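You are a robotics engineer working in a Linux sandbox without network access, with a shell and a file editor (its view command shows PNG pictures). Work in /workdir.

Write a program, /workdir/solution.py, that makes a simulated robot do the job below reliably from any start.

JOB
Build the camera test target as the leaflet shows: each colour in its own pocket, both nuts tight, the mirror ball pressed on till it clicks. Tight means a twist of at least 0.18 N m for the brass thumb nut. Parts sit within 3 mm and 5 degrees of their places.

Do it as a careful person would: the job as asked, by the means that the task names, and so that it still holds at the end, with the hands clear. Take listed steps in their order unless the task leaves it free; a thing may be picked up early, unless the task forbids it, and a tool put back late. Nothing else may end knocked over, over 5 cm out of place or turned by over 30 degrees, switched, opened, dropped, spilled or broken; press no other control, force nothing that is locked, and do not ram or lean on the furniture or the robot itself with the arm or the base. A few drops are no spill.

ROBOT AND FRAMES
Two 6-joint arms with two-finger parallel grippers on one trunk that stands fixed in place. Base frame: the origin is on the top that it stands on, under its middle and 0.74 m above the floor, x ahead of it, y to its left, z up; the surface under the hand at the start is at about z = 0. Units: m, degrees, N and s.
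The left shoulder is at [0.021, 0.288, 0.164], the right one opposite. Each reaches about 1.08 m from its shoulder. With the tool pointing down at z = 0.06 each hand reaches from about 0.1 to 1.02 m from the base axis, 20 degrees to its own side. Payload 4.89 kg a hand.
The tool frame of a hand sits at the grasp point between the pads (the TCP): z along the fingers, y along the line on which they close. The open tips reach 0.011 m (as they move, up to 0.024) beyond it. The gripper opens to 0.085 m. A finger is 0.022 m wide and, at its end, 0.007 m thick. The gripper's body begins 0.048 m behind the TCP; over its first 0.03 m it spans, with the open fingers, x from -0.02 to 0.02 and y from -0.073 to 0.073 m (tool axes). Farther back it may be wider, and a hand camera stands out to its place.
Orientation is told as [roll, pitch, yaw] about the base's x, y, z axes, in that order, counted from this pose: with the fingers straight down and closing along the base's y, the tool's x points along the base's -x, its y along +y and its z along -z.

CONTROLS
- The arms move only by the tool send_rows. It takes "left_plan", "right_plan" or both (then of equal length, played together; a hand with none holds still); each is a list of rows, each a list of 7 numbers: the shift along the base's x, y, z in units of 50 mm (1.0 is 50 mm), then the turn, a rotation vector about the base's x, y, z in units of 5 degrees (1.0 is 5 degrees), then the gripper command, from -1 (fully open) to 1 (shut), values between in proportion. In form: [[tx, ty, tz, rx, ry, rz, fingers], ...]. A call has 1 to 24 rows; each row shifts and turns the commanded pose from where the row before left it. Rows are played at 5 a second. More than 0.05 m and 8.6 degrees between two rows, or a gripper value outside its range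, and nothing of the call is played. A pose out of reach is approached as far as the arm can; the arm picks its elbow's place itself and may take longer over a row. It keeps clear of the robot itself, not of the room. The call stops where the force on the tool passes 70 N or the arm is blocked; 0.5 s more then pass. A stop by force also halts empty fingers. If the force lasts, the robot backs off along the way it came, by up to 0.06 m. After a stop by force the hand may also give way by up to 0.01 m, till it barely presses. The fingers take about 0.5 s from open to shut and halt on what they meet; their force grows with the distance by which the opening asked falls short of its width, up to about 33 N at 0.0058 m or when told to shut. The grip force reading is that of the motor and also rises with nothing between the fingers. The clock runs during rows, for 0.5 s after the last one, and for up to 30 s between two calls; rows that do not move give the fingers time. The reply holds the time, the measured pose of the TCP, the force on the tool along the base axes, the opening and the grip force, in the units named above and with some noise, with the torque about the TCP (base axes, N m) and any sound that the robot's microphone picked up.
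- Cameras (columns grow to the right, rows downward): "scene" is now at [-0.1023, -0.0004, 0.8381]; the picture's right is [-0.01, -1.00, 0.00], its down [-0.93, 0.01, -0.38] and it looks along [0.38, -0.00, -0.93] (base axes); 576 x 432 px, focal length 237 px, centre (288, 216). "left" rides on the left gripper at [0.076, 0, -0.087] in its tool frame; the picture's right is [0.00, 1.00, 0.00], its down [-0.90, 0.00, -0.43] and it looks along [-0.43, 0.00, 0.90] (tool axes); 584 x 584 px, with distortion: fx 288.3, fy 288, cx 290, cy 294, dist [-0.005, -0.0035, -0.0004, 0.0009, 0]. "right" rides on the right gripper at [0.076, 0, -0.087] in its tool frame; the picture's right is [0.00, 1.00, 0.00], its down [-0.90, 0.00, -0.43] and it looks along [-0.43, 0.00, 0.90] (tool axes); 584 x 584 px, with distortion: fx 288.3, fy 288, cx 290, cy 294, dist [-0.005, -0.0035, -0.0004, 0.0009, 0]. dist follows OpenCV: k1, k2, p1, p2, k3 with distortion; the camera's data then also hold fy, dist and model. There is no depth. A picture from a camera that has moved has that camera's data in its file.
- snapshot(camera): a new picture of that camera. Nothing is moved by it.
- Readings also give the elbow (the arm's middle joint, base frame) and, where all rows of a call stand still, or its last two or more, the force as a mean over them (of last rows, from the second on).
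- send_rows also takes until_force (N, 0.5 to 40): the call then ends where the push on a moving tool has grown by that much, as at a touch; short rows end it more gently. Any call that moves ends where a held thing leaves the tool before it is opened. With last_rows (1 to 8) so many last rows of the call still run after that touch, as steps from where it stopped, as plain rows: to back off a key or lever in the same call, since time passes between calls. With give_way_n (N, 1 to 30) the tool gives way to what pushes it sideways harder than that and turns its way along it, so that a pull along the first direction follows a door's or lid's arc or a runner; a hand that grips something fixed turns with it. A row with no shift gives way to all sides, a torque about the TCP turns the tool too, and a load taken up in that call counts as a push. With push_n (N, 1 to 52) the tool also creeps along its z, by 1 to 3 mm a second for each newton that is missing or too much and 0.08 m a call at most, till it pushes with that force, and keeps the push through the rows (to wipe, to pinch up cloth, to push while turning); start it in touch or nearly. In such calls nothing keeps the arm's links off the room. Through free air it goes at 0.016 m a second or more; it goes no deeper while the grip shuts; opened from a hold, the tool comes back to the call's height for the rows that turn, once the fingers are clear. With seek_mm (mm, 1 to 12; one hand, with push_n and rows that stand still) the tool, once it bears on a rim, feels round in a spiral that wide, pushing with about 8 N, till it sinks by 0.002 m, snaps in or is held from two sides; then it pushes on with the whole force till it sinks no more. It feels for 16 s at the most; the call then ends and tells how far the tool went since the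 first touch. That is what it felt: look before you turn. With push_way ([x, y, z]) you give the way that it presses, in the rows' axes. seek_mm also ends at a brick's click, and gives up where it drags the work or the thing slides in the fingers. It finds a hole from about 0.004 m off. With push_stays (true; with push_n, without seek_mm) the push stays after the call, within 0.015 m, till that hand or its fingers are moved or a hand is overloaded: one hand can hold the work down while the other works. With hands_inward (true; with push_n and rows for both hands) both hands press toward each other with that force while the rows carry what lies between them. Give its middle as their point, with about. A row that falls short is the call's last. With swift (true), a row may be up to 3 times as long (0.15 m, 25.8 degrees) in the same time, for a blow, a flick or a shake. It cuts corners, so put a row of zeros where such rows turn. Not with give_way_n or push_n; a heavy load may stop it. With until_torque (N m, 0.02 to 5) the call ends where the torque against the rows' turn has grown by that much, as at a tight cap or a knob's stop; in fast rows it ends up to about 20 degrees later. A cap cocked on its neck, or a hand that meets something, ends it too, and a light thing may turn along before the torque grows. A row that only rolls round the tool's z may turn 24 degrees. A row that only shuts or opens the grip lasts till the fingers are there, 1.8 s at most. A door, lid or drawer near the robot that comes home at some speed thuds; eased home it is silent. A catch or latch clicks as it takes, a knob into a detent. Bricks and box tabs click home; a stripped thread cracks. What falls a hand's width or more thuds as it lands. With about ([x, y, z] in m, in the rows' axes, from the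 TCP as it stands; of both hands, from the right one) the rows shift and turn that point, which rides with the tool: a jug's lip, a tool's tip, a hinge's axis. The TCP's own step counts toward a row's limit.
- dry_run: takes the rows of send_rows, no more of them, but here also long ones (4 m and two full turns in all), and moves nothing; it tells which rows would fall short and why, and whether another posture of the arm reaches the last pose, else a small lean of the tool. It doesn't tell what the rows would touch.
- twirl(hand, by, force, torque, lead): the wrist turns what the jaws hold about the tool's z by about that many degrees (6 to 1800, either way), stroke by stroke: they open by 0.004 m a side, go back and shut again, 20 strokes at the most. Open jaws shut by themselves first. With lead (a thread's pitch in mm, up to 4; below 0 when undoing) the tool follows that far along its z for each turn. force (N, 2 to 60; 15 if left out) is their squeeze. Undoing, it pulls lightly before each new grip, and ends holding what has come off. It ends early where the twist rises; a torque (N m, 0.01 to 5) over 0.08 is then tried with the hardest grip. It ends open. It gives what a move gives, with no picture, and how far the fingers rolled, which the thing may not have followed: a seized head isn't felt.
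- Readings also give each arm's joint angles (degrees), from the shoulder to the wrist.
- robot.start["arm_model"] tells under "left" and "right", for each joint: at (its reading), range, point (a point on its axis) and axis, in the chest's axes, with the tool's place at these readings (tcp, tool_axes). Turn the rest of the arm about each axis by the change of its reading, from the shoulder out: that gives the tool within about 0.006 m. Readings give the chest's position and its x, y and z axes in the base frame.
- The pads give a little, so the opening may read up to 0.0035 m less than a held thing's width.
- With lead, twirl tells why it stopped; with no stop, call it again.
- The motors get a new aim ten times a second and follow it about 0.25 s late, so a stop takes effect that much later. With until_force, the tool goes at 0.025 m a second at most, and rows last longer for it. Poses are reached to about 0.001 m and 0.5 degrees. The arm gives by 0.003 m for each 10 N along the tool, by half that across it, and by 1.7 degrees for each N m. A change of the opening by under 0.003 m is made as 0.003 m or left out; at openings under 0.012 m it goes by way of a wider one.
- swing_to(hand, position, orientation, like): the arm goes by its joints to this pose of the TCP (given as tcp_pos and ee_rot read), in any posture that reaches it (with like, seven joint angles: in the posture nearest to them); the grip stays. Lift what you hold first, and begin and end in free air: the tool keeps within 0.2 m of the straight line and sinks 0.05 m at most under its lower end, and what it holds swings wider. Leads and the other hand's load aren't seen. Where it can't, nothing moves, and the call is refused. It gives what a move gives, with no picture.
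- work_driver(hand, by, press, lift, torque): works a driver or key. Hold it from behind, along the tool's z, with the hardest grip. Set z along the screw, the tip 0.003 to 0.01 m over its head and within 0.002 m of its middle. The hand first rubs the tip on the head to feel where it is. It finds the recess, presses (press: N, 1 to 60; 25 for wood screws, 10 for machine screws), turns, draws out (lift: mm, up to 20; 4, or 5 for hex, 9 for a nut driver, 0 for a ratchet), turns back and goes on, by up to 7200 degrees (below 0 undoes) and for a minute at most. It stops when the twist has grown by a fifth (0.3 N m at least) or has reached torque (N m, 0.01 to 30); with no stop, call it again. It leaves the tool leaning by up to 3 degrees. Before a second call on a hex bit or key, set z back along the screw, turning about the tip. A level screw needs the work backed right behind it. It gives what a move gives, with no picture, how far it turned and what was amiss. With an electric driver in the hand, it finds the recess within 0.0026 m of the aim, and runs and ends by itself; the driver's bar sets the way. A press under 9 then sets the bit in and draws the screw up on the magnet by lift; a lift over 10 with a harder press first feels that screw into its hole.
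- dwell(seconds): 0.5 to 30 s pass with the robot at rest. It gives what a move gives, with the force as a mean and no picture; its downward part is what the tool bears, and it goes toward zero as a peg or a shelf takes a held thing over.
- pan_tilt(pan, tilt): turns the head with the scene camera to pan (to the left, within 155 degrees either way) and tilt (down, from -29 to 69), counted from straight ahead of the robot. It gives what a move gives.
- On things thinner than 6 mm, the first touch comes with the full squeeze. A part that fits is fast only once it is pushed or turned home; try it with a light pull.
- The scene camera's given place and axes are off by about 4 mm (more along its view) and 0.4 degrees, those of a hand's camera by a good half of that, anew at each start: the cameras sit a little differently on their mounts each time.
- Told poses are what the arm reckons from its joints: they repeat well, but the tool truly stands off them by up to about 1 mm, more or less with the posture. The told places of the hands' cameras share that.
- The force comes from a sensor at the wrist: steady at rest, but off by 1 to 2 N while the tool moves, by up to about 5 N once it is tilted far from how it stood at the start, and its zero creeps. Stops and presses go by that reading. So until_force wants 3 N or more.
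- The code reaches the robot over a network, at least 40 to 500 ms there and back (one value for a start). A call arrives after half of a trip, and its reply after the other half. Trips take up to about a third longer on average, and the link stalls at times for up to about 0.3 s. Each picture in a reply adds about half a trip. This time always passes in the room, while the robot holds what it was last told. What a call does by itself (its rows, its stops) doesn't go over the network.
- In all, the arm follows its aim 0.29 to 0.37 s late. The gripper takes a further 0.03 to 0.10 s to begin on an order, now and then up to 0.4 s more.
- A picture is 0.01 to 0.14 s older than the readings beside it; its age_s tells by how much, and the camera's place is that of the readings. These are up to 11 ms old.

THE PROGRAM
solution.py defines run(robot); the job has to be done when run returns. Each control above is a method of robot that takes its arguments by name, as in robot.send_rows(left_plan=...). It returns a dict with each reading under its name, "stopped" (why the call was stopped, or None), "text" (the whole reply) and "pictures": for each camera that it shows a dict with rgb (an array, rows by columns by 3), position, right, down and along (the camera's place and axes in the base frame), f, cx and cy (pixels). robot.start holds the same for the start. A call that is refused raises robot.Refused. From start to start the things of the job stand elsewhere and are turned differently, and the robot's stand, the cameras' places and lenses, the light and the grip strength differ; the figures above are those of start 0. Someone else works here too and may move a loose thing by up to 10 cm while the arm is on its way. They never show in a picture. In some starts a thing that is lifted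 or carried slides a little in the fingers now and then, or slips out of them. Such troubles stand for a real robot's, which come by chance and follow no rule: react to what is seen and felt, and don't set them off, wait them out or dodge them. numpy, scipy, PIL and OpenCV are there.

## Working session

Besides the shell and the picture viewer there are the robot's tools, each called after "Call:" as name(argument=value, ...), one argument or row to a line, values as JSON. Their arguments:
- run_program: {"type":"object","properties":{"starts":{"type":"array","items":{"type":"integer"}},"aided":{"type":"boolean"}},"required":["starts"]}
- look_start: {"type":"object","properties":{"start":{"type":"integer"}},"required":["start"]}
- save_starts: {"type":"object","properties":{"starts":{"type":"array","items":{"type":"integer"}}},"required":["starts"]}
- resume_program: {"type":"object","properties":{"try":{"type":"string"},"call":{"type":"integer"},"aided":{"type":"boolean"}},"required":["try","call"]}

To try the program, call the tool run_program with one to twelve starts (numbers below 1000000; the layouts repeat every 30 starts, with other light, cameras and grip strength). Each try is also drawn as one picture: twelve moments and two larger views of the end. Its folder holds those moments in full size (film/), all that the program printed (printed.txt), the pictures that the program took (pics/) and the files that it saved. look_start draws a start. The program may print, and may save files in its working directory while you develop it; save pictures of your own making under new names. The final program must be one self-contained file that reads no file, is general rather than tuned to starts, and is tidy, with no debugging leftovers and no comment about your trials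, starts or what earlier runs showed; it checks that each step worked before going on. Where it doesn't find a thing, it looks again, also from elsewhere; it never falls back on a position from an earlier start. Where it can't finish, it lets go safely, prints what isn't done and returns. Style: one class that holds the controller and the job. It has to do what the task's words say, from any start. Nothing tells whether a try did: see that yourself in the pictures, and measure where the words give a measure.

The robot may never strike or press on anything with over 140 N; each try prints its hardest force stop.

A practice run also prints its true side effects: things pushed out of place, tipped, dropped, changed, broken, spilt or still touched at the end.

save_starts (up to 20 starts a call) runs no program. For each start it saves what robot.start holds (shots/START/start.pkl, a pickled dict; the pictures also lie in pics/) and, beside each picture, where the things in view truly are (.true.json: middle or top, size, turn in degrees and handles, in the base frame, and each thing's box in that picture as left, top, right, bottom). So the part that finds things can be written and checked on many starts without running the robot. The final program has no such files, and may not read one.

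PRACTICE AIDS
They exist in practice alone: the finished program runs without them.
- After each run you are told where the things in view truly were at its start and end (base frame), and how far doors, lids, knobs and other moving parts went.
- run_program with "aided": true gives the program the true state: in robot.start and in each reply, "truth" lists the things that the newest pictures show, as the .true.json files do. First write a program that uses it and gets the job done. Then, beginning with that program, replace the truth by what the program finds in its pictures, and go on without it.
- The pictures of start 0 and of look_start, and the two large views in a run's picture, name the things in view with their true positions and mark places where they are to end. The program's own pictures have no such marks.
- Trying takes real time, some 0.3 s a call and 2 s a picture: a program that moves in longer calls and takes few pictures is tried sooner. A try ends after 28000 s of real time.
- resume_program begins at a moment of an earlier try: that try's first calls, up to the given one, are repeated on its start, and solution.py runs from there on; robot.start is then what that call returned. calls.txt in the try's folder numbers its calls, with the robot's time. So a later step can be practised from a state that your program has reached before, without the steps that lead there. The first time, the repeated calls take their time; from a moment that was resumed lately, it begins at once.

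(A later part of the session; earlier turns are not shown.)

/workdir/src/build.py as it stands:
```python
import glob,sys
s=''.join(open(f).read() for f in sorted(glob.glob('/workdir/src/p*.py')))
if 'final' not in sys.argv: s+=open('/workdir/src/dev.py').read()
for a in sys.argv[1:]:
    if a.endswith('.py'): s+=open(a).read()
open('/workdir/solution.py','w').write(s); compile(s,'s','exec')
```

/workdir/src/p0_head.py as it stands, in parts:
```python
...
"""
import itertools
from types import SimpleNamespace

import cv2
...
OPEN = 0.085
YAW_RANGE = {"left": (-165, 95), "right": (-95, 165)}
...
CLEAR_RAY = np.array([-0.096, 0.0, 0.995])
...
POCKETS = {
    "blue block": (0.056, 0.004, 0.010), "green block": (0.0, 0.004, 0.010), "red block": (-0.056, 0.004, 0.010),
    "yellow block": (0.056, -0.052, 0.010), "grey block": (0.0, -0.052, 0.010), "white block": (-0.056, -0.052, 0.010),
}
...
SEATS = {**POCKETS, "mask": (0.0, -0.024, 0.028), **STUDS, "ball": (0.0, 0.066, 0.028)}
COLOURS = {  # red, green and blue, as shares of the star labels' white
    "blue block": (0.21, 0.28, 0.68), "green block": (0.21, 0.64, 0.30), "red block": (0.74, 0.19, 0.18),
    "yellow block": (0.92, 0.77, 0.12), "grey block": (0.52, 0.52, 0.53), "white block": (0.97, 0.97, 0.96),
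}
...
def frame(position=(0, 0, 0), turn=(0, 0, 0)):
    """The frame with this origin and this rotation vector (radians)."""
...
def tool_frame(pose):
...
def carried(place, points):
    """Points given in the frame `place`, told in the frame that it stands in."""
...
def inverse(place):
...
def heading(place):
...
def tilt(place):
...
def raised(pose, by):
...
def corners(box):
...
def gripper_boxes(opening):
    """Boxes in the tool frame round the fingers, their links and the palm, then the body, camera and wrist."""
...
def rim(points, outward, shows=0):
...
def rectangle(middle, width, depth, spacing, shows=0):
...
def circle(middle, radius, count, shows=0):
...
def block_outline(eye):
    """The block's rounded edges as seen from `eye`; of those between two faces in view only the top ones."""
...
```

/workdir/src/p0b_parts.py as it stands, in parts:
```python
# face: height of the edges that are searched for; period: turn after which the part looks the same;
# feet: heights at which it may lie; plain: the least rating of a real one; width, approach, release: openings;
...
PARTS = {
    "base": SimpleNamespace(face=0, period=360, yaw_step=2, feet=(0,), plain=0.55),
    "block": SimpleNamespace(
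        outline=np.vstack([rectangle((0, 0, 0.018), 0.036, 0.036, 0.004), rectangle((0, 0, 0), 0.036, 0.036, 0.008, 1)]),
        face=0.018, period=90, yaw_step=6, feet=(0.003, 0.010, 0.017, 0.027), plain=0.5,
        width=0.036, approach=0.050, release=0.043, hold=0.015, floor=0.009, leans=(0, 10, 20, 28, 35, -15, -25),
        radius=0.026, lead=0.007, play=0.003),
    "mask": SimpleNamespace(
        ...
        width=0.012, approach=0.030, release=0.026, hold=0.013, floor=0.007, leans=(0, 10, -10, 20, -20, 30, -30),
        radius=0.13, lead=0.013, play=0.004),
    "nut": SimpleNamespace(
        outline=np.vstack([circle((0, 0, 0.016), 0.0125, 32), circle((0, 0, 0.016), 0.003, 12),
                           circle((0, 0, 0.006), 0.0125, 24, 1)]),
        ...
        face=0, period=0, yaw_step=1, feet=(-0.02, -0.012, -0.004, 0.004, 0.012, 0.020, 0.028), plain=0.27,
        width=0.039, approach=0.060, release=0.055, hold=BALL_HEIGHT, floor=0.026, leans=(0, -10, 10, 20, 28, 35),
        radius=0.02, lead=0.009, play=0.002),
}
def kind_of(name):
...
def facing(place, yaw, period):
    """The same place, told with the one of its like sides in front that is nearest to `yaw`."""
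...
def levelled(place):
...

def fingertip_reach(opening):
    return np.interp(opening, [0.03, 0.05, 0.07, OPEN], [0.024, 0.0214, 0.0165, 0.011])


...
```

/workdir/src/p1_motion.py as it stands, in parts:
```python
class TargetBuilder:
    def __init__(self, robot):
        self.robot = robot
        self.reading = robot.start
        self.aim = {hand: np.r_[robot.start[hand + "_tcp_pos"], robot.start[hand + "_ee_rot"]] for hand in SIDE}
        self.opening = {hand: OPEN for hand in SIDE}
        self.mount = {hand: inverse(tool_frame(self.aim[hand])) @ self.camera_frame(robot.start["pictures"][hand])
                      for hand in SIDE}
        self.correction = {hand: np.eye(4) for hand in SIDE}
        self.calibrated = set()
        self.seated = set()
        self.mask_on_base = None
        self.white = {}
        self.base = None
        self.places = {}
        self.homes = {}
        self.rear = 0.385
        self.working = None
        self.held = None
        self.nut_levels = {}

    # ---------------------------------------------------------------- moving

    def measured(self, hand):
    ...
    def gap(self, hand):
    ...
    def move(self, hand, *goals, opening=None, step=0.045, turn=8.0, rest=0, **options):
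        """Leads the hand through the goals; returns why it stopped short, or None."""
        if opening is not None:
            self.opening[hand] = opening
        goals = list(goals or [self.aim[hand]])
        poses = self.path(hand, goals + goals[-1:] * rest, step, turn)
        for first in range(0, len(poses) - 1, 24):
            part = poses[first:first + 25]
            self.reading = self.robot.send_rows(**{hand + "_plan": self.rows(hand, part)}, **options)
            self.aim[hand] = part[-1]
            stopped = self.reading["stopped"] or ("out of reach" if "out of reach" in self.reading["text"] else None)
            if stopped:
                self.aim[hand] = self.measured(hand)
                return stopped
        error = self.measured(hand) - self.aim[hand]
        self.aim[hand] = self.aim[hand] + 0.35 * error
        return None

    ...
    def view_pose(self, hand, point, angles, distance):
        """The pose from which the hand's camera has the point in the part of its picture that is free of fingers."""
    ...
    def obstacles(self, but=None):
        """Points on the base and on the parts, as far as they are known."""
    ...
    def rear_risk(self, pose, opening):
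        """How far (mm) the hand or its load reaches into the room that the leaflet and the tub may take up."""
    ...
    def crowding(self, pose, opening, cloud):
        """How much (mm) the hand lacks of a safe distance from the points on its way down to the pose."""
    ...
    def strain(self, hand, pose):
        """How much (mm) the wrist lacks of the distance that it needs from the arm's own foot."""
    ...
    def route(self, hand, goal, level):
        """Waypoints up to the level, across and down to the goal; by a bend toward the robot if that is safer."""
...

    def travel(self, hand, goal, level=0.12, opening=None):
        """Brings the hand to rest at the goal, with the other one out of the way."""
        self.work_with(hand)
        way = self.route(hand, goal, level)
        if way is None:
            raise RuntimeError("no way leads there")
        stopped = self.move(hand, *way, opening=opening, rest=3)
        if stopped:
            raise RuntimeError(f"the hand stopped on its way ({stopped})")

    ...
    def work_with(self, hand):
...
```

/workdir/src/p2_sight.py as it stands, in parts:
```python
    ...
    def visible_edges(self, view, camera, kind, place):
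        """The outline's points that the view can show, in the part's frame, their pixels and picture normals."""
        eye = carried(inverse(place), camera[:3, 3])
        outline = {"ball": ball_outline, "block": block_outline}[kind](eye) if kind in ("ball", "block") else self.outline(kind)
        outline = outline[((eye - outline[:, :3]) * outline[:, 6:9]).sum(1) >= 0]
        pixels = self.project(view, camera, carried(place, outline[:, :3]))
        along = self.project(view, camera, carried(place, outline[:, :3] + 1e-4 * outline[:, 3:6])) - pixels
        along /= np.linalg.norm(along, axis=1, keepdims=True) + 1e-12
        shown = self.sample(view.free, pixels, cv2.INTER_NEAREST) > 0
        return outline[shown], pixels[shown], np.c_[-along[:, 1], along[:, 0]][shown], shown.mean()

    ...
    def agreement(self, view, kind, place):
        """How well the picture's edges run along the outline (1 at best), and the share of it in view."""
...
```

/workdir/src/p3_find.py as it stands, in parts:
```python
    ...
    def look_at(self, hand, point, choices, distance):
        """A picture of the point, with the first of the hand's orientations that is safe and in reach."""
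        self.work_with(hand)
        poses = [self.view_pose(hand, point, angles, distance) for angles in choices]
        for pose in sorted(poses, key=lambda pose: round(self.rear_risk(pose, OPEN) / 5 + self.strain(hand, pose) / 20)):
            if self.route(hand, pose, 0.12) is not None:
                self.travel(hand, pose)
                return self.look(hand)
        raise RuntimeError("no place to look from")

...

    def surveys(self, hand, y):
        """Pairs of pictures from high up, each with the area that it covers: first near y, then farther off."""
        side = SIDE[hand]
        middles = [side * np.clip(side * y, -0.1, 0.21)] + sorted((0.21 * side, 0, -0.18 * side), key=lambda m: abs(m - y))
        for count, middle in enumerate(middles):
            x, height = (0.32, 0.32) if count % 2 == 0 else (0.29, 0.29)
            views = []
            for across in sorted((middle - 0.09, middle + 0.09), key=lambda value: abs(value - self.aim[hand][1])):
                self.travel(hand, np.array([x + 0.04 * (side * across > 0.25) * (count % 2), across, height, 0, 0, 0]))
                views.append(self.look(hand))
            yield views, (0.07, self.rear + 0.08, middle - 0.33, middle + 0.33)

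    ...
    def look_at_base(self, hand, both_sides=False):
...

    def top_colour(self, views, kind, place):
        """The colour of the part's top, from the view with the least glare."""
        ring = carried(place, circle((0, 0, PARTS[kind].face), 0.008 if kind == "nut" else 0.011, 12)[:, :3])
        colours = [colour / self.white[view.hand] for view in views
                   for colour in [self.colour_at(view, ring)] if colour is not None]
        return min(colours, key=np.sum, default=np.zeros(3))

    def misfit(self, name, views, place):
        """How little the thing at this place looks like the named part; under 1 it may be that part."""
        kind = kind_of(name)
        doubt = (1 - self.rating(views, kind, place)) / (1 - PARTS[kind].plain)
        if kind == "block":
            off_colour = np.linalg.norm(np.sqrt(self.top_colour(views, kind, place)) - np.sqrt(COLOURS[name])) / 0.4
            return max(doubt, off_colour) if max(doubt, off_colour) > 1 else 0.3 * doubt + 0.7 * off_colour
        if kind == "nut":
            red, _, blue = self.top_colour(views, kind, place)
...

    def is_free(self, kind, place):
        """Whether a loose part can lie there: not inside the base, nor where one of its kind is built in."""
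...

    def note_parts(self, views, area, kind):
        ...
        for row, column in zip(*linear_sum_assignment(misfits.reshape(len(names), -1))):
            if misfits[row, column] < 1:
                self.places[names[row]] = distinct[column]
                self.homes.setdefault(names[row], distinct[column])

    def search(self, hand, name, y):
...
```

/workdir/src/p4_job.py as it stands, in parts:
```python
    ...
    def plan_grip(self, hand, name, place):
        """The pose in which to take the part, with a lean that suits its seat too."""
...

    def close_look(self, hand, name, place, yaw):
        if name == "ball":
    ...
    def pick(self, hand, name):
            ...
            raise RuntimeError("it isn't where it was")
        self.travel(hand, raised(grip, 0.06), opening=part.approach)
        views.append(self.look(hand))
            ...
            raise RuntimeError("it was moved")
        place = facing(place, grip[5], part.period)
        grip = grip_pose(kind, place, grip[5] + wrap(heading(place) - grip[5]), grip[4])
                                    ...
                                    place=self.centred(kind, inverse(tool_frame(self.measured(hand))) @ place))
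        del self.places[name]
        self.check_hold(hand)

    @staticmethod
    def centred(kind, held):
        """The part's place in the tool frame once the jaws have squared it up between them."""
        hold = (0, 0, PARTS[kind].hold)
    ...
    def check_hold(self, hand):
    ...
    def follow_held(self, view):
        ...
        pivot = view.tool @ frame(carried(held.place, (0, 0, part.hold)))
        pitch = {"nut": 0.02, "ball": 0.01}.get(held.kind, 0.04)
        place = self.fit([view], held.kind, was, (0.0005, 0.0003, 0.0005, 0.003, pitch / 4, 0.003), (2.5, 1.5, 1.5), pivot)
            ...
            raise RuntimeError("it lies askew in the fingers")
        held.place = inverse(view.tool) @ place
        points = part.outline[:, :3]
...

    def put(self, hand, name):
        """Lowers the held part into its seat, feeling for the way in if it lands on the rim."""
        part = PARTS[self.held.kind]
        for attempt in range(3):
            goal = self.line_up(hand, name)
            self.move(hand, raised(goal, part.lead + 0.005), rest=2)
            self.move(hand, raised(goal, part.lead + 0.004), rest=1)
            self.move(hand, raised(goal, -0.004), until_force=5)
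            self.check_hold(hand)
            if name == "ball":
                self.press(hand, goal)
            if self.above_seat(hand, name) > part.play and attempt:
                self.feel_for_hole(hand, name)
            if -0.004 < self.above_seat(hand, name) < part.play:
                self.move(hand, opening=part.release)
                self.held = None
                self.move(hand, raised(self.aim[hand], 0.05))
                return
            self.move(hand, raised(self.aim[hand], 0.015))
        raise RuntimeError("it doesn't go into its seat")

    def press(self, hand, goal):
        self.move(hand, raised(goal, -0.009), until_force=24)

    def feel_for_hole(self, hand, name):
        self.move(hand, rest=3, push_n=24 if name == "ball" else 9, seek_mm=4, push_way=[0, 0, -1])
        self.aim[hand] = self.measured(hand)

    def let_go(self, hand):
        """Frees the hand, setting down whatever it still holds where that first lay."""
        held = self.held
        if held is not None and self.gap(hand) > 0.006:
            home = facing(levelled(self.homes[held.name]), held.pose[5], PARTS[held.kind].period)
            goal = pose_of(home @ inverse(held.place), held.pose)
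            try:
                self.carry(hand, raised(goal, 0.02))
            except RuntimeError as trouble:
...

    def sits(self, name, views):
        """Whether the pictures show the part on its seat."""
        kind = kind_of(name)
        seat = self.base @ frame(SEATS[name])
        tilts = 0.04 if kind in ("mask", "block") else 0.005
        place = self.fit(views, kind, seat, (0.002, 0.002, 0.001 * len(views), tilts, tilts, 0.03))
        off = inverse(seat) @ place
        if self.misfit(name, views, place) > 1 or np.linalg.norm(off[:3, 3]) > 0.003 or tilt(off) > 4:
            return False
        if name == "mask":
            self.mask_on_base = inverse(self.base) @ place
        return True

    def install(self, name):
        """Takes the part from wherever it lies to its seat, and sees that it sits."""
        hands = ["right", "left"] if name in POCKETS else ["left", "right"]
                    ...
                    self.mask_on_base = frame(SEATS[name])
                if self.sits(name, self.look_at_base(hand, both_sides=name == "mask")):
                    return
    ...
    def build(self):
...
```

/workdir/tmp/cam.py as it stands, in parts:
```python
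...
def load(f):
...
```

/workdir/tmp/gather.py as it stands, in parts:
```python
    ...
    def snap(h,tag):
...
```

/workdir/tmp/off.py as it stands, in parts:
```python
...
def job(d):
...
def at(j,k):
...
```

```bash
cd /workdir && python3 - <<'E'
def sub(p,a,b,n=1):
    s=open(p).read(); assert s.count(a)>=1,(p,a); open(p,'w').write(s.replace(a,b) if n==0 else s.replace(a,b,n))
P='src/p0b_parts.py'
sub(P,"circle((0, 0, 0.016), 0.0125, 32), circle((0, 0, 0.016), 0.003, 12)","circle((0, 0, 0.0157), 0.0122, 32), circle((0, 0, 0.016), 0.0032, 12)")
sub(P,"leans=(0, -10, 10, 20, 28, 35)","leans=(-10, -16, 0, -22, -28, -34)")
sub(P,'''def fingertip_reach''','''def angle_between(first, second):
    return np.degrees(np.arctan2(np.linalg.norm(np.cross(first, second)), np.dot(first, second)))


def fingertip_reach''')
P='src/p1_motion.py'
sub(P,'''        self.nut_levels = {}
''','''        self.nut_levels = {}
        self.clicked = False
''')
sub(P,'''            self.aim[hand] = part[-1]
''','''            self.aim[hand] = part[-1]
            self.clicked |= re.search("heard.*(snap|click)", self.reading["text"]) is not None
''')
sub('src/p0_head.py',"import itertools\n","import itertools\nimport re\n")
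sub(P,"def travel(self, hand, goal, level=0.12,","def travel(self, hand, goal, level=0.14,")
P='src/p3_find.py'
sub(P,'''        poses = [self.view_pose(hand, point, angles, distance) for angles in choices]
        for pose in sorted(poses, key=lambda pose: round(self.rear_risk(pose, OPEN) / 5 + self.strain(hand, pose) / 20)):
            if self.route(hand, pose, 0.12) is not None:
''','''        opening, cloud = self.opening[hand], self.obstacles()
        hull = np.vstack([corners(box) for box in gripper_boxes(opening)])

        def risk(pose):
            lowness = 1000 * max(0.05 - carried(tool_frame(pose), hull)[:, 2].min(), 0)
            return round((self.rear_risk(pose, opening) + lowness) / 5 + self.strain(hand, pose) / 20
                         + self.crowding(raised(pose, -0.005), opening, cloud))

        for pose in sorted((self.view_pose(hand, point, angles, distance) for angles in choices), key=risk)[:16]:
            if self.route(hand, pose, 0.14) is not None:
''')
sub(P,'''    def surveys(self''','''    def look_aslant(self, hand, point, slant, unlike, distance=0.21):
        """A picture along a line that differs by about `slant` degrees from both the plumb line and `unlike`."""
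        def cost(angles):
            pose = self.view_pose(hand, point, angles, distance)
            ray = tool_frame(pose)[:3, :3] @ CLEAR_RAY
            return (abs(angle_between(ray, (0, 0, -1)) - slant) + max(1.2 * slant - angle_between(ray, unlike), 0)
                    + abs(angles[2] - self.aim[hand][5]) / 20 + self.strain(hand, pose))

        low, high = YAW_RANGE[hand]
        choices = itertools.product(range(-45, 46, 15), range(-30, 46, 15), range(low + 25, high - 20, 30))
        return self.look_at(hand, point, sorted(choices, key=cost)[:80], distance)

    def surveys(self''')
sub(P,'''            if misfits[row, column] < 1:
                self.places[names[row]] = distinct[column]
''','''            if misfits[row, column] < 1:
                self.places.setdefault(names[row], distinct[column])
''')
P='src/p4_job.py'
s=open(P).read()
a=s.index("    def close_look"); b=s.index("        self.travel(hand, raised(grip, 0.06), opening=part.approach)")
s=s[:a]+'''    def close_look(self, hand, name, place, grip):
        """Pictures from near by that, with the one from over the grip, show the part from different sides."""
        kind = kind_of(name)
        point = carried(place, (0, 0, PARTS[kind].face or 0.025))
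        last_ray = point - carried(tool_frame(raised(grip, 0.06)), self.mount[hand][:3, 3])
        if kind == "ball":
            first = self.look_aslant(hand, point, 45, last_ray)
            return [first, self.look_aslant(hand, point, 45, point - first.told[:3, 3])]
        return [self.look_aslant(hand, point, 25, last_ray, 0.24 if kind == "mask" else 0.2)]

    def pick(self, hand, name):
        kind = kind_of(name)
        part = PARTS[kind]
        self.work_with(hand)
        place = self.places[name]
        grip = self.plan_grip(hand, name, place)
        views = self.close_look(hand, name, place, grip)
        tilts = 0.015 if kind in ("mask", "block") else 0.005
        spread = (0.003, 0.003, 0.002, tilts, tilts, 0.08)
        place = self.fit(views, kind, place, spread, (6, 4, 2.5, 1.5))
        if self.misfit(name, views, place) > 1:
            raise RuntimeError("it isn't where it was")
'''+s[b:]
s=s.replace('''        del self.places[name]
        self.check_hold(hand)
''','''        del self.places[name]
        self.check_hold(hand)
        self.note("closed")
        self.move(hand, raised(self.aim[hand], 0.015), step=0.008)
        self.note("lifted")
''')
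a=s.index("        pitch = {\"nut\": 0.02"); b=s.index("        held.place = inverse(view.tool) @ place")
s=s[:a]+'''        close = SimpleNamespace(**vars(view))
        if held.kind == "block":
            close.free = np.ones_like(view.free)
        pitch = {"nut": 0.02, "ball": 0.1}.get(held.kind, 0.04)
        place = self.fit([close], held.kind, was, (0.0005, 0.0006, 0.0005, 0.003, pitch / 4, 0.003), (2.5, 1.5, 1.5), pivot)
        rating = self.rating([close], held.kind, place)
        for x, z in ((0, 0), (0.003, 0), (-0.003, 0), (0.007, 0), (-0.007, 0), (0, 0.005)):
            guess = pivot @ frame((x, 0, z)) @ inverse(pivot) @ was
            slid = self.fit([close], held.kind, guess, (0.003, 0.0006, 0.003, 0.005, pitch, 0.005), (8, 5, 3, 2, 1.5), pivot)
            if self.rating([close], held.kind, slid) > rating + 0.04:
                place, rating = slid, self.rating([close], held.kind, slid) - 0.04
        if rating < 0.7 * part.plain:
            raise RuntimeError("it lies askew in the fingers")
'''+s[b:]
a=s.index("    def put(self"); b=s.index("    def let_go")
s=s[:a]+'''    def put(self, hand, name):
        """Lowers the held part into its seat, feeling for the way in if it lands on the rim."""
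        part = PARTS[self.held.kind]
        self.clicked = False
        for attempt in range(4):
            goal = self.line_up(hand, name)
            self.move(hand, raised(goal, part.lead + 0.005), rest=2)
            self.move(hand, raised(goal, part.lead + 0.004), rest=1)
            self.move(hand, raised(goal, -0.004), until_force=5)
            self.check_hold(hand)
            if self.above_seat(hand, name) > part.play and attempt:
                self.feel_for_hole(hand, name)
            home = -0.004 < self.above_seat(hand, name) < part.play
            if name == "ball":
                home = self.clicked or (home and self.press_on(hand))
            if home:
                self.move(hand, opening=part.release)
                self.held = None
                self.move(hand, raised(self.aim[hand], 0.05))
                return
            self.move(hand, raised(self.aim[hand], 0.015))
        raise RuntimeError("it doesn't go into its seat")

    def press_on(self, hand):
        """Pushes the held ball down its pin; whether it clicked."""
        for force in (18, 28):
            if not self.clicked:
                self.move(hand, raised(self.aim[hand], -0.014), until_force=force)
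                self.above_seat(hand, "ball")
        return self.clicked

    def feel_for_hole(self, hand, name):
        self.move(hand, rest=3, push_n=9, seek_mm=4, push_way=[0, 0, -1])
        self.aim[hand] = self.measured(hand)

'''+s[b:]
a=s.index("    def sits"); b=s.index("    def install")
s=s[:a]+'''    def sits(self, name, views):
        """Whether the pictures show the part on its seat."""
        kind = kind_of(name)
        shape = "sunk block" if kind == "block" else kind
        seat = self.base @ frame(SEATS[name])
        tilts = 0.04 if kind in ("mask", "block") else 0.005
        place = self.fit(views, shape, seat, (0.002, 0.002, 0.001 * len(views), tilts, tilts, 0.03))
        off = inverse(seat) @ place
        if self.rating(views, shape, place) < PARTS[kind].plain or np.linalg.norm(off[:3, 3]) > 0.003 or tilt(off) > 4:
            return False
        if name == "mask":
            self.mask_on_base = inverse(self.base) @ place
        return True

'''+s[b:]
open(P,'w').write(s)
sub('src/p0b_parts.py',"radius=0.02, lead=0.009, play=0.002","radius=0.02, lead=0.009, play=0.005")
P='src/p2_sight.py'
sub(P,'''outline = {"ball": ball_outline, "block": block_outline}[kind](eye) if kind in ("ball", "block") else self.outline(kind)''','''outline = ROUND_OUTLINES[kind](eye) if kind in ROUND_OUTLINES else self.outline(kind)''')
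sub('src/p0b_parts.py','''# face: height''','''def sunk_block_outline(eye):
    outline = block_outline(eye)
    return outline[outline[:, 2] > 0.012]


ROUND_OUTLINES = {"ball": ball_outline, "block": block_outline, "sunk block": sunk_block_outline}

# face: height''')
E
cat > src/dev.py <<'E'


import pickle, traceback, builtins
np.set_printoptions(precision=1, suppress=True, linewidth=200)
LOG = open('log.txt', 'w')
def log(*w): builtins.print(*w, file=LOG, flush=True)
def print(*w):
    log('>>', *w); builtins.print(' '.join(map(str, w))[:110])
class Tap:
    def __init__(s, r): s.r = r; s.start = r.start; s.Refused = r.Refused; s.last = None; s.n = 0
    def __getattr__(s, n):
        def f(**k):
            s.n += 1
            o = getattr(s.r, n)(**k)
            if n == 'snapshot': s.last = o
            t = o['text']
            if 'heard' in t: log('      HEARD', s.n, [l for l in t.split('\n') if 'heard' in l])
            if o.get('stopped') and 'changed by as much' not in o['stopped']: log('      STOP', s.n, o['stopped'][:110])
            if 'seek_mm' in k: log('      SEEK', [l for l in t.split('\n') if 'went' in l])
            return o
        return f
def rel(a, b):
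    d = inverse(a) @ b; return np.r_[d[:3, 3] * 1e3, np.degrees(cv2.Rodrigues(d[:3, :3])[0].ravel())]
def xyz(p): return np.r_[p[:3, 3] * 1e3, heading(p), tilt(p)]
class Dev(TargetBuilder):
    V = []
    EXTRA = True
    def note(s, *w):
        if w[0] in ('closed', 'lifted'):
            if not (s.EXTRA and s.robot.start.get('truth')): return
            s.look(s.working); w = (' ', w[0], xyz(tool_frame(s.measured(s.working)) @ s.held.place), s.truth(s.held.name))
        log(f"   [{s.robot.n} {s.reading['time_s']:.0f}s v{len(s.V)-1}]", *w)
    def look(s, hand):
        v = super().look(hand); o = s.robot.last; p = dict(o['pictures'][hand]); rgb = p.pop('rgb'); n = f'v{len(s.V):02d}'
        cv2.imwrite(n + '.png', rgb[:, :, ::-1])
        s.V.append(dict(name=n, hand=hand, pic=p, truth=o.get('truth'), pose=s.measured(hand), gap=s.gap(hand), call=s.robot.n, corr=s.correction[hand].copy(),
            base=None if s.base is None else s.base.copy(), seated=set(s.seated), mob=s.mask_on_base, places=dict(s.places), white=dict(s.white), held=None if s.held is None else dict(vars(s.held)),
            state={k: pickle.loads(pickle.dumps(x)) for k, x in vars(s).items() if k in ('aim', 'opening', 'mount', 'correction', 'calibrated', 'seated', 'mask_on_base', 'white', 'base', 'places', 'homes', 'rear', 'working', 'held', 'nut_levels')}))
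        return v
    def truth(s, name):
        k = {'nut': 'nut', 'ball': 'ball', 'mask': 'window'}.get(kind_of(name), name)
        T = [t for t in s.robot.last.get('truth') or [] if k in t['name']]
        if len(T) > 1: T = [min(T, key=lambda t: np.linalg.norm(t['centre'][:2] - s.aim[s.working][:2]))]
        return ' '.join('T(%d %d f%d y%d t%d)' % (round(t['centre'][0] * 1e3), round(t['centre'][1] * 1e3), round(t['foot_top_z'][0] * 1e3), t['yaw'], t['tilt']) for t in T)
    def calibrate(s, h):
        super().calibrate(h); s.note('cal', h, rel(np.eye(4), s.correction[h]), xyz(s.base))
    def note_parts(s, v, a, k):
        super().note_parts(v, a, k); s.note('found', {n.split()[0]: xyz(p).round().astype(int).tolist()[:4] for n, p in s.places.items() if kind_of(n) == k})
    def pick(s, h, n):
        super().pick(h, n); s.note('picked', n, h, xyz(s.held.source), 'pose', s.held.pose[4:], s.gap(h))
    def follow_held(s, v):
        a = s.held.place; v0 = SimpleNamespace(**vars(v)); v0.free = v.free.copy()
        try: super().follow_held(v)
        finally: s.note('  held', rel(a, s.held.place), 'r%.2f' % s.rating([v0], s.held.kind, v.tool @ s.held.place), xyz(v.tool @ s.held.place), s.truth(s.held.name)); s.hv = v; s.b0 = s.base
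    def line_up(s, h, n):
        g = super().line_up(h, n); s.note('  base', rel(s.b0, s.base), '%.2f %.2f' % s.agreement(s.hv, 'base', s.base), 'goal', g[3:]); s.goal = g; return g
    def above_seat(s, h, n):
        z = super().above_seat(h, n)
        if getattr(s, 'zn', 0) != s.robot.n: s.note('  above %.1f' % (z * 1e3), 'err', (s.measured(h) - s.goal) * [1e3, 1e3, 1e3, 1, 1, 1], 'F', s.reading[h + '_contact_force']); s.zn = s.robot.n
        return z
    def fit(s, *a, **k):
        s.lastfit = super().fit(*a, **k); s.lastkind = a[1]; return s.lastfit
    def sits(s, n, v):
        r = super().sits(n, v); p = s.lastfit
        s.note('  sits', n, r, rel(s.base @ frame(SEATS[n]), p), 'r%.2f' % s.rating(v, s.lastkind, p), s.truth(n))
        return r
def run(robot):
    j = Dev(Tap(robot))
    try: j.build()
    except Exception: log(traceback.format_exc()); print('CRASH')
    pickle.dump(Dev.V, open('views.pkl', 'wb'))
E
python3 src/build.py && cat > tmp/t4.py <<'E'
exec(open('/workdir/tmp/off.py').read())
j=job('runs/015_start0')
for k,v0 in enumerate(j.V):
    if v0['held'] is None and v0['seated'] and k<92:
        v=at(j,k)
        if j.agreement(v,'base',j.base)[1]<.7: continue
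        print(k,[ (n[0],j.sits(n,[v]),round(j.rating([v],'sunk block',j.fit([v],'sunk block',j.base@frame(SEATS[n]),(.002,.002,.001,.04,.04,.03))),2)) for n in POCKETS], [n[0] for n in v0['seated']])
E
python3 tmp/t4.py
```

```text
19 [('b', True, 0.79), ('g', True, 0.69), ('r', True, 0.72), ('y', True, 0.7), ('g', True, 0.68), ('w', True, 0.51)] ['b']
23 [('b', True, 0.85), ('g', False, 0.48), ('r', False, 0.47), ('y', True, 0.56), ('g', False, 0.49), ('w', False, 0.48)] ['b']
28 [('b', True, 0.85), ('g', True, 0.8), ('r', True, 0.69), ('y', True, 0.73), ('g', True, 0.71), ('w', True, 0.52)] ['g', 'b']
32 [('b', True, 0.78), ('g', True, 0.79), ('r', True, 0.85), ('y', True, 0.71), ('g', True, 0.66), ('w', True, 0.53)] ['g', 'r', 'b']
36 [('b', True, 0.82), ('g', True, 0.78), ('r', True, 0.85), ('y', True, 0.76), ('g', True, 0.67), ('w', True, 0.5)] ['y', 'r', 'g', 'b']
37 [('b', True, 0.84), ('g', True, 0.79), ('r', True, 0.89), ('y', True, 0.86), ('g', True, 0.57), ('w', False, 0.49)] ['g', 'r', 'b']
38 [('b', True, 0.8), ('g', True, 0.78), ('r', True, 0.81), ('y', True, 0.9), ('g', True, 0.52), ('w', True, 0.51)] ['g', 'r', 'b']
39 [('b', True, 0.78), ('g', True, 0.7), ('r', True, 0.85), ('y', True, 0.9), ('g', True, 0.6), ('w', False, 0.48)] ['g', 'r', 'b']
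40 [('b', True, 0.77), ('g', True, 0.81), ('r', True, 0.83), ('y', True, 0.86), ('g', False, 0.47), ('w', False, 0.48)] ['g', 'r', 'b']
41 [('b', True, 0.82), ('g', True, 0.78), ('r', True, 0.88), ('y', True, 0.85), ('g', True, 0.62), ('w', False, 0.29)] ['g', 'r', 'b']
44 [('b', True, 0.76), ('g', True, 0.76), ('r', True, 0.84), ('y', True, 0.77), ('g', True, 0.64), ('w', True, 0.53)] ['y', 'r', 'g', 'b']
45 [('b', True, 0.8), ('g', True, 0.82), ('r', True, 0.89), ('y', True, 0.85), ('g', True, 0.53), ('w', False, 0.48)] ['g', 'r', 'b']
46 [('b', True, 0.81), ('g', True, 0.79), ('r', True, 0.81), ('y', True, 0.89), ('g', True, 0.51), ('w', False, 0.5)] ['g', 'r', 'b']
47 [('b', True, 0.78), ('g', True, 0.8), ('r', True, 0.88), ('y', True, 0.91), ('g', True, 0.64), ('w', False, 0.35)] ['g', 'r', 'b']
50 [('b', True, 0.79), ('g', True, 0.79), ('r', True, 0.86), ('y', True, 0.78), ('g', True, 0.76), ('w', True, 0.52)] ['y', 'r', 'g', 'b']
51 [('b', True, 0.83), ('g', True, 0.82), ('r', True, 0.89), ('y', True, 0.89), ('g', True, 0.53), ('w', False, 0.46)] ['g', 'r', 'b']
52 [('b', True, 0.8), ('g', True, 0.77), ('r', True, 0.82), ('y', True, 0.87), ('g', True, 0.52), ('w', True, 0.5)] ['g', 'r', 'b']
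53 [('b', True, 0.82), ('g', True, 0.82), ('r', True, 0.89), ('y', True, 0.89), ('g', True, 0.67), ('w', False, 0.33)] ['g', 'r', 'b']
57 [('b', True, 0.77), ('g', True, 0.73), ('r', True, 0.86), ('y', True, 0.77), ('g', True, 0.77), ('w', True, 0.56)] ['y', 'r', 'g', 'b']
58 [('b', True, 0.8), ('g', True, 0.84), ('r', True, 0.89), ('y', True, 0.89), ('g', True, 0.54), ('w', False, 0.47)] ['g', 'r', 'b']
59 [('b', True, 0.8), ('g', True, 0.77), ('r', True, 0.8), ('y', True, 0.87), ('g', True, 0.55), ('w', True, 0.54)] ['g', 'r', 'b']
60 [('b', True, 0.79), ('g', True, 0.78), ('r', True, 0.86), ('y', True, 0.89), ('g', True, 0.57), ('w', False, 0.32)] ['g', 'r', 'b']
63 [('b', True, 0.8), ('g', True, 0.77), ('r', True, 0.86), ('y', True, 0.83), ('g', True, 0.78), ('w', True, 0.53)] ['y', 'r', 'g', 'b']
64 [('b', True, 0.83), ('g', True, 0.82), ('r', True, 0.89), ('y', True, 0.86), ('g', True, 0.52), ('w', False, 0.46)] ['g', 'r', 'b']
65 [('b', True, 0.79), ('g', True, 0.79), ('r', True, 0.83), ('y', True, 0.9), ('g', True, 0.53), ('w', False, 0.46)] ['g', 'r', 'b']
66 [('b', True, 0.78), ('g', True, 0.62), ('r', True, 0.85), ('y', True, 0.92), ('g', True, 0.55), ('w', True, 0.52)] ['g', 'r', 'b']
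67 [('b', True, 0.75), ('g', True, 0.79), ('r', True, 0.87), ('y', True, 0.85), ('g', False, 0.48), ('w', False, 0.46)] ['g', 'r', 'b']
68 [('b', True, 0.79), ('g', True, 0.77), ('r', True, 0.86), ('y', True, 0.9), ('g', True, 0.65), ('w', False, 0.33)] ['g', 'r', 'b']
71 [('b', True, 0.79), ('g', True, 0.78), ('r', True, 0.86), ('y', True, 0.79), ('g', True, 0.65), ('w', True, 0.52)] ['y', 'r', 'g', 'b']
72 [('b', True, 0.8), ('g', True, 0.83), ('r', True, 0.88), ('y', True, 0.86), ('g', True, 0.54), ('w', False, 0.47)] ['g', 'r', 'b']
73 [('b', True, 0.82), ('g', True, 0.79), ('r', True, 0.8), ('y', True, 0.9), ('g', True, 0.55), ('w', True, 0.55)] ['g', 'r', 'b']
74 [('b', True, 0.79), ('g', True, 0.82), ('r', True, 0.87), ('y', True, 0.87), ('g', True, 0.6), ('w', False, 0.31)] ['g', 'r', 'b']
77 [('b', True, 0.81), ('g', True, 0.81), ('r', True, 0.85), ('y', True, 0.64), ('g', True, 0.74), ('w', False, 0.5)] ['y', 'r', 'g', 'b']
80 [('b', True, 0.86), ('g', True, 0.83), ('r', True, 0.88), ('y', True, 0.82), ('g', False, 0.49), ('w', False, 0.46)] ['y', 'r', 'g', 'b']
84 [('b', True, 0.81), ('g', True, 0.76), ('r', True, 0.86), ('y', True, 0.63), ('g', True, 0.74), ('w', True, 0.5)] ['y', 'r', 'b', 'g', 'g']
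88 [('b', True, 0.78), ('g', True, 0.77), ('r', True, 0.85), ('y', True, 0.63), ('g', True, 0.73), ('w', True, 0.87)] ['y', 'r', 'w', 'b', 'g', 'g']
89 [('b', True, 0.77), ('g', True, 0.79), ('r', True, 0.85), ('y', False, 0.48), ('g', True, 0.76), ('w', True, 0.91)] ['y', 'r', 'w', 'b', 'g', 'g']
90 [('b', True, 0.82), ('g', True, 0.84), ('r', True, 0.88), ('y', True, 0.77), ('g', True, 0.87), ('w', True, 0.84)] ['y', 'r', 'w', 'b', 'g', 'g']
```

```bash
cd /workdir && python3 tmp/up.py tmp/a.png 1.6 1 runs/015_start0/v36.png@90,20,500,330 runs/015_start0/v77.png@90,20,500,330 runs/015_start0/v89.png@90,20,500,330 runs/015_start0/v90.png@90,20,500,330
```

```text
(no output)
```

View /workdir/tmp/a.png

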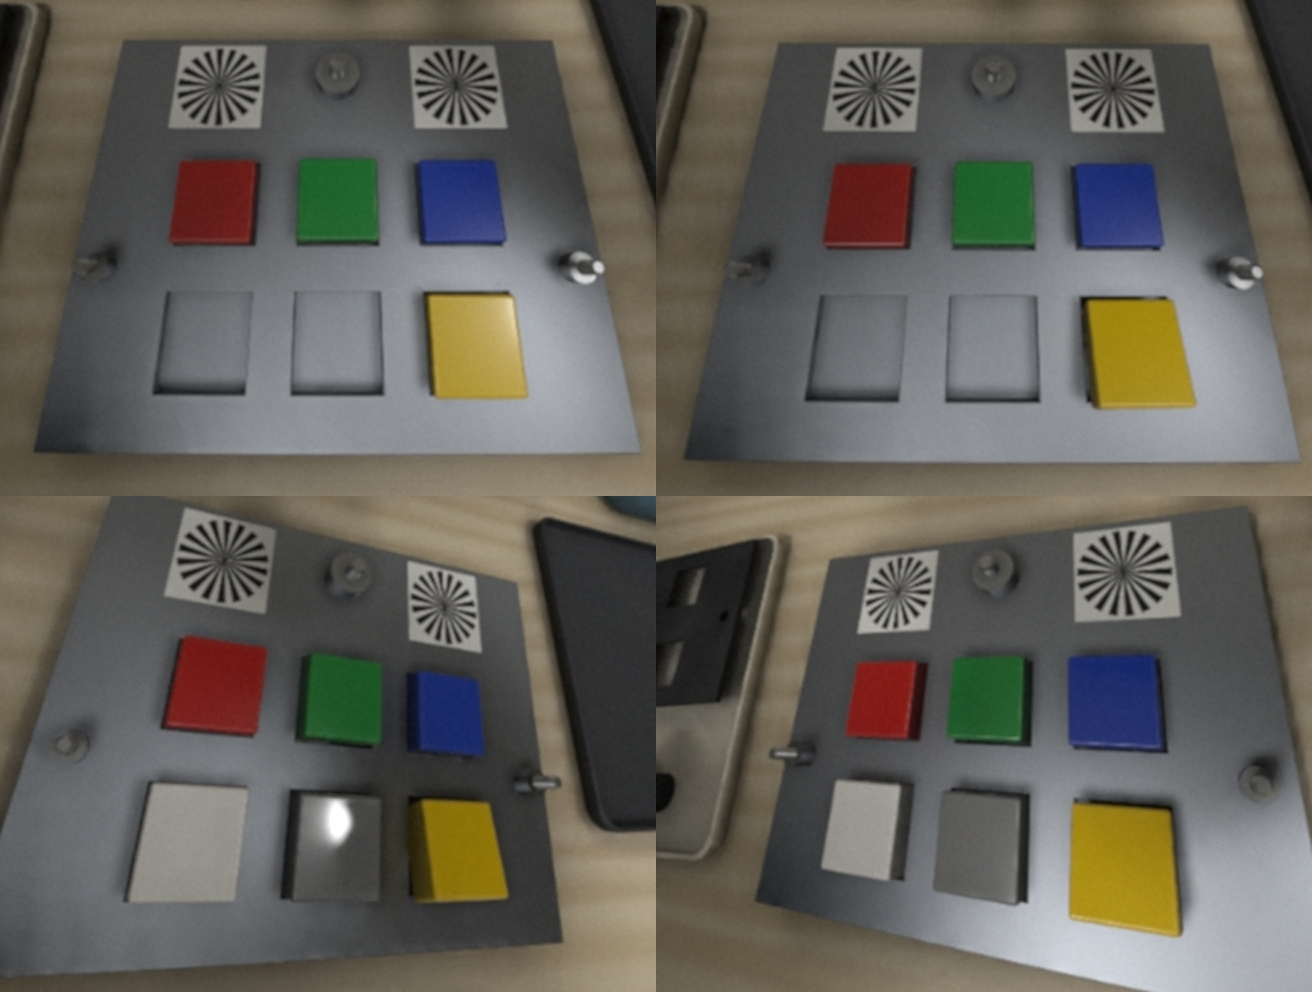

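```bash
cd /workdir && python3 - <<'E'
import pickle
V=pickle.load(open('runs/015_start0/views.pkl','rb'))
for k in (36,44,71,77,84,89,90,93,94,95,96):
    print(k,[(t['centre'],t['yaw'],t['tilt'],t['foot_top_z']) for t in V[k]['truth'] if 'yellow b' in t['name'] or 'window' in t['name']])
E
grep -n -A8 "\[404" runs/015_start0/printed.txt | cut -c1-200;  grep -n -A12 "\[503" runs/015_start0/printed.txt | cut -c1-200
```

```text
36 [([0.175, -0.034, 0.019], -94.0, 0, [0.01, 0.028]), ([0.298, 0.315, 0.025], -90.0, 0, [0.015, 0.035])]
44 [([0.174, -0.034, 0.019], -94.0, 0, [0.01, 0.028]), ([0.298, 0.315, 0.025], -90.0, 0, [0.015, 0.035])]
71 [([0.175, -0.034, 0.019], -93.0, 0, [0.01, 0.028]), ([0.298, 0.315, 0.025], -90.0, 0, [0.015, 0.035])]
77 [([0.173, -0.035, 0.022], -93.0, 13, [0.01, 0.035]), ([0.298, 0.315, 0.025], -90.0, 0, [0.015, 0.035])]
84 [([0.173, -0.035, 0.022], -93.0, 13, [0.01, 0.035]), ([0.298, 0.315, 0.025], -90.0, 0, [0.015, 0.035])]
89 [([0.173, -0.035, 0.022], -93.0, 13, [0.01, 0.035]), ([0.298, 0.315, 0.025], -90.0, 0, [0.015, 0.035])]
90 [([0.173, -0.035, 0.022], -93.0, 13, [0.01, 0.035]), ([0.298, 0.315, 0.025], -90.0, 0, [0.015, 0.035])]
93 [([0.173, -0.035, 0.022], -93.0, 13, [0.01, 0.035]), ([0.206, 0.02, 0.066], -93.0, 1, [0.055, 0.077])]
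94 [([0.173, -0.035, 0.022], -93.0, 13, [0.01, 0.035]), ([0.207, 0.02, 0.07], -93.0, 1, [0.057, 0.082])]
95 [([0.175, -0.034, 0.019], -94.0, 0, [0.01, 0.028]), ([0.205, 0.019, 0.038], -93.0, 0, [0.028, 0.048])]
96 [([0.175, -0.034, 0.019], -94.0, 0, [0.01, 0.028]), ([0.205, 0.019, 0.038], -93.0, 0, [0.028, 0.048])]
76:   [404 449s v75] picked yellow block right [175.6 -35.    8.4  -2.2   0.8] pose [-0.1 -2.2] 0.036 [([0.175, -0.034], 0.01, -93.0, 0)]
77-   [408 452s v76]   held [ 2.3 -0.  -1.6 -0.  -0.8 -0. ] r0.89 [176.7 -35.   33.3  -3.3   0.7] [([0.174, -0.035], 0.036, -93.0, 1)]
78-   [408 452s v76]   base [-0.6  0.5 -0.   0.  -0.   0. ] 0.75 0.36 goal [-0.   1.4 -3.4]
79-   [411 456s v76]   above 2.9 err [ 0.3 -0.3  2.9  0.   0.4  0.1] F [0.0, -0.1, 1.5]
80-   [417 462s v77]   sits yellow block True [ 0.6  0.6 -0.1 -1.6  1.   0.3] 0.29 [([0.173, -0.035], 0.01, -93.0, 13)]
81-grey block: it isn't where it was
82-   [431 475s v80] found {'white': [318, -258, 4, 61], 'grey': [231, -346, 4, 0]}
83-   [443 489s v82] picked grey block right [ 231.8 -346.     4.3   -0.7    0.2] pose [20.  -0.9] 0.036 [([0.231, -0.346], 0.004, -91.0, 0)]
84-   [447 493s v83]   held [ 0.1 -0.  -2.3  0.   0.7 -0. ] r0.70 [178.4  20.3  32.9  -3.3   1. ] [([0.177, 0.021], 0.035, -94.0, 0)]
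93:   [503 556s v92] picked mask left [297.9 314.6  17.7 -89.9   2.4] pose [  0.  -90.3] 0.0119 [([0.298, 0.315], 0.015, -90.0, 0)]
94-   [507 560s v93]   held [-0.6 -0.4 -2.7 -0.1  0.5  0.1] r0.82 [205.7  19.3  56.4 -93.4   0.4] [([0.206, 0.02], 0.055, -93.0, 1)]
95-   [507 560s v93]   base [-0.2 -0.3  0.1  0.  -0.   0. ] 0.91 0.45 goal [  0.1  -0.  -93.5]
96-   [510 564s v93]   above 5.8 err [-0.2  0.   5.7  0.3 -0.1  0. ] F [-0.6, 0.2, -2.2]
97-   [515 568s v94]   held [ 0.3 -0.5 -0.1 -0.2 -0.8 -0. ] r0.79 [206.2  18.7  60.  -93.4   0.6] [([0.207, 0.02], 0.057, -93.0, 1)]
98-   [515 568s v94]   base [ 0.2  0.   0.2  0.  -0.  -0. ] 0.91 0.45 goal [  0.3   0.8 -93.5]
99-   [518 572s v94]   above 5.5 err [-0.3 -0.   5.2  0.1  0.1  0.1] F [-0.6, 0.5, -2.3]
100-      STOP 519 stopped in row 4 (left hand): it sank and bears again, or is held from two sides; the commanded pose is now the measured one
101-      SEEK ['the left tool went since the first touch: [-0.0018, -0.0007, -0.0048]', 'stopped in row 4 (left hand): it sank and bears again, or is held from two sides; the commanded pose is now th
102-   [519 582s v94]   above -0.1 err [-1.7 -0.6 -0.4 -0.1  1.3  0.2] F [-0.5, 0.5, -2.3]
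103-   [529 594s v96]   sits mask True [ 0.2 -0.2  0.1 -0.  -0.  -0.1] 0.18 [([0.205, 0.019], 0.028, -93.0, 0)]
104-   [543 607s v98] picked first nut left [195.4 389.4   2.6 -15.    0.1] pose [ 29.9 -15.1] 0.0241 [([0.196, 0.39], 0.004, -90.0, 0), ([0.196, 0.32], 0.004, -90.0, 0)]
105-   [547 610s v99]   held [-0.2 -0.1  0.1  0.  -0.   0. ] r0.66 [210.2 122.7  58.9 -15.    0.2] [([0.211, 0.123], 0.059, -82.0, 4), ([0.196, 0.32], 0.004, -90.0, 0)]
```

```bash
cd /workdir
cat > tmp/ed.py <<'E'
def sub(p,a,b,n=1):
    p='/workdir/src/'+p; s=open(p).read(); assert s.count(a)>=1,(p,a); open(p,'w').write(s.replace(a,b) if n==0 else s.replace(a,b,n))
def between(p,a,b,new):
    p='/workdir/src/'+p; s=open(p).read(); i=s.index(a); k=s.index(b,i); open(p,'w').write(s[:i]+new+s[k:])
E
python3 - <<'E'
exec(open('/workdir/tmp/ed.py').read())
sub('p0b_parts.py','''    "block": SimpleNamespace(''','''    "pocket": SimpleNamespace(outline=rectangle((0, 0, 0.007), 0.038, 0.038, 0.004)),
    "block": SimpleNamespace(''')
sub('p0b_parts.py',"radius=0.026, lead=0.007, play=0.003","radius=0.026, lead=0.007, play=0.002")
sub('p0b_parts.py',"radius=0.13, lead=0.013, play=0.004","radius=0.13, lead=0.013, play=0.003")
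sub('p3_find.py','''    def top_colour(''','''    def locate(self, views, shape, place):
        """The part's place near this one: level, unless the pictures plainly speak for a cocked one."""
        cock, reaches = 0.005 / PARTS[kind_of(shape)].radius, (6, 4, 2.5, 1.5)
        places = [self.fit(views, shape, levelled(place), (0.003, 0.003, 0.002, cock / 20, cock / 20, 0.08), reaches)]
        for x, y in ((cock, 0), (-cock, 0), (0, cock), (0, -cock)):
            guess = levelled(place) @ frame((0, 0, 0.003), (x, y, 0))
            places.append(self.fit(views, shape, guess, (0.004, 0.004, 0.004, cock, cock, 0.08), reaches))
        ratings = [self.rating(views, shape, place) - 0.05 * (count > 0) for count, place in enumerate(places)]
        return places[np.argmax(ratings)]

    def top_colour(''')
between('p3_find.py','    def misfit(','    def is_free','''    def off_colour(self, name, views, place):
        """How far the colour at this place is from the named part's, allowing for sheen; under 1 it may be that."""
        kind = kind_of(name)
        if kind not in ("block", "nut"):
            return 0.0
        colour = self.top_colour(views, kind, place)
        if kind == "nut":
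            return 0.0 if colour[0] > 1.5 * colour[2] else 2.0
        return min(np.linalg.norm(np.sqrt(colour) - np.sqrt(np.add(COLOURS[name], sheen))) / 0.4 + 1.2 * sheen
                   for sheen in (0, 0.1, 0.2, 0.3))

    def misfit(self, name, views, place):
        """How little the thing at this place looks like the named part; under 1 it may be that part."""
        kind = kind_of(name)
        doubts = (1 - self.rating(views, kind, place)) / (1 - PARTS[kind].plain), self.off_colour(name, views, place)
        return max(doubts) if max(doubts) > 1 else 0.3 * doubts[0] + 0.7 * doubts[1]

''')
between('p4_job.py','        tilts = 0.015 if','        place = facing(place, grip[5], part.period)','''        place = self.locate(views, kind, place)
        if self.rating(views, kind, place) < 0.9 * part.plain:
            raise RuntimeError("it isn't where it was")
        self.travel(hand, raised(grip, 0.06), opening=part.approach)
        views.append(self.look(hand))
        place = self.locate(views, kind, place)
        if self.rating(views[-1:], kind, place) < 0.8 * part.plain or self.misfit(name, views, place) > 1:
            raise RuntimeError("it isn't where it was")
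''')
between('p4_job.py','        tilts = 0.04 if','        if name == "mask":\n            self.mask_on_base = inverse','''        place = self.locate(views, shape, seat)
        off = inverse(seat) @ place
        least = max(PARTS[kind].plain, self.rating(views, "pocket", seat) if kind == "block" else 0)
        if (self.rating(views, shape, place) < least or self.off_colour(name, views, place) > 1
                or np.linalg.norm(off[:3, 3]) > 0.003 or tilt(off) > 4):
            return False
''')
sub('p4_job.py','self.look_at_base(hand, both_sides=name == "mask")','self.look_at_base(hand, both_sides=True)')
sub('dev.py','''    def fit(s, *a, **k):
        s.lastfit = super().fit(*a, **k);''','''    def locate(s, *a, **k):
        s.lastfit = super().locate(*a, **k);''')
E
cat > tmp/t4.py <<'E'
exec(open('/workdir/tmp/off.py').read())
j=job('runs/015_start0')
for ks in ((89,90),(37,38),(13,14)):
    vs=[at(j,k) for k in ks]; j.base=j.V[ks[0]+1]['base'] if ks[0]>20 else j.V[17]['base']; j.white=j.V[50]['white']; j.correction['right']=j.V[50]['corr']
    for n in POCKETS:
        seat=j.base@frame(SEATS[n]); t=time.time(); p=j.locate(vs,'sunk block',seat)
        print(ks,n,j.sits(n,vs),rel(seat,p),'%.2f pocket %.2f col %.2f'%(j.rating(vs,'sunk block',p),j.rating(vs,'pocket',seat),j.off_colour(n,vs,p)),round(time.time()-t,1))
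E
python3 tmp/t4.py; python3 src/build.py
```

```text
(89, 90) blue block True [-0.02 -0.31 -0.55 -0.    0.01  0.2 ] 0.78 pocket 0.52 col 0.15 0.1
(89, 90) green block True [ 0.1   0.56 -1.08 -0.04 -0.01  0.1 ] 0.76 pocket 0.47 col 0.16 0.1
(89, 90) red block True [-0.03 -0.56 -1.28  0.03 -0.02 -0.07] 0.81 pocket 0.66 col 0.04 0.1
(89, 90) yellow block False [  1.22  -3.46   3.13 -11.3   -1.2    0.73] 0.89 pocket 0.38 col 0.29 0.1
(89, 90) grey block True [ 0.21 -0.75 -0.76  0.03  0.01 -0.22] 0.79 pocket 0.46 col 0.11 0.1
(89, 90) white block True [-0.82 -0.13 -1.29 -0.02 -0.01  0.11] 0.81 pocket 0.42 col 0.01 0.1
(37, 38) blue block True [-0.05 -0.92  0.51  0.01  0.    0.48] 0.82 pocket 0.64 col 0.24 0.1
(37, 38) green block True [ 0.43 -1.16  0.76  0.    0.   -0.07] 0.79 pocket 0.69 col 0.18 0.1
(37, 38) red block True [ 0.78 -0.72  0.38 -0.01 -0.   -0.1 ] 0.84 pocket 0.72 col 0.20 0.1
(37, 38) yellow block True [-0.63 -0.79  0.63 -0.01 -0.01  0.42] 0.88 pocket 0.58 col 0.79 0.1
(37, 38) grey block False [ 0.23 -0.67 -3.19  0.01  0.    0.23] 0.52 pocket 0.56 col 0.60 0.1
(37, 38) white block False [-0.86 -1.12 -3.85 -1.03 10.63 -1.25] 0.53 pocket 0.60 col 0.47 0.1
(13, 14) blue block False [-1.87 -1.25 -5.81  1.14  7.01  0.2 ] 0.58 pocket 0.63 col 1.07 0.1
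(13, 14) green block False [-3.93 -1.16 -2.35 -0.88 24.32 -0.48] 0.58 pocket 0.71 col 0.71 0.1
(13, 14) red block False [ 1.44 -0.87 -0.92 -0.02 -0.01 -0.08] 0.45 pocket 0.63 col 1.04 0.1
(13, 14) yellow block False [ 0.71 -0.41 -6.93  1.28 -6.92  0.5 ] 0.47 pocket 0.62 col 1.45 0.1
(13, 14) grey block False [  2.98  -0.62  -4.06  -2.11 -16.6    1.05] 0.47 pocket 0.74 col 0.38 0.1
(13, 14) white block False [ 1.21  1.47 -1.11 -0.    0.   -0.03] 0.39 pocket 0.76 col 0.80 0.1
```

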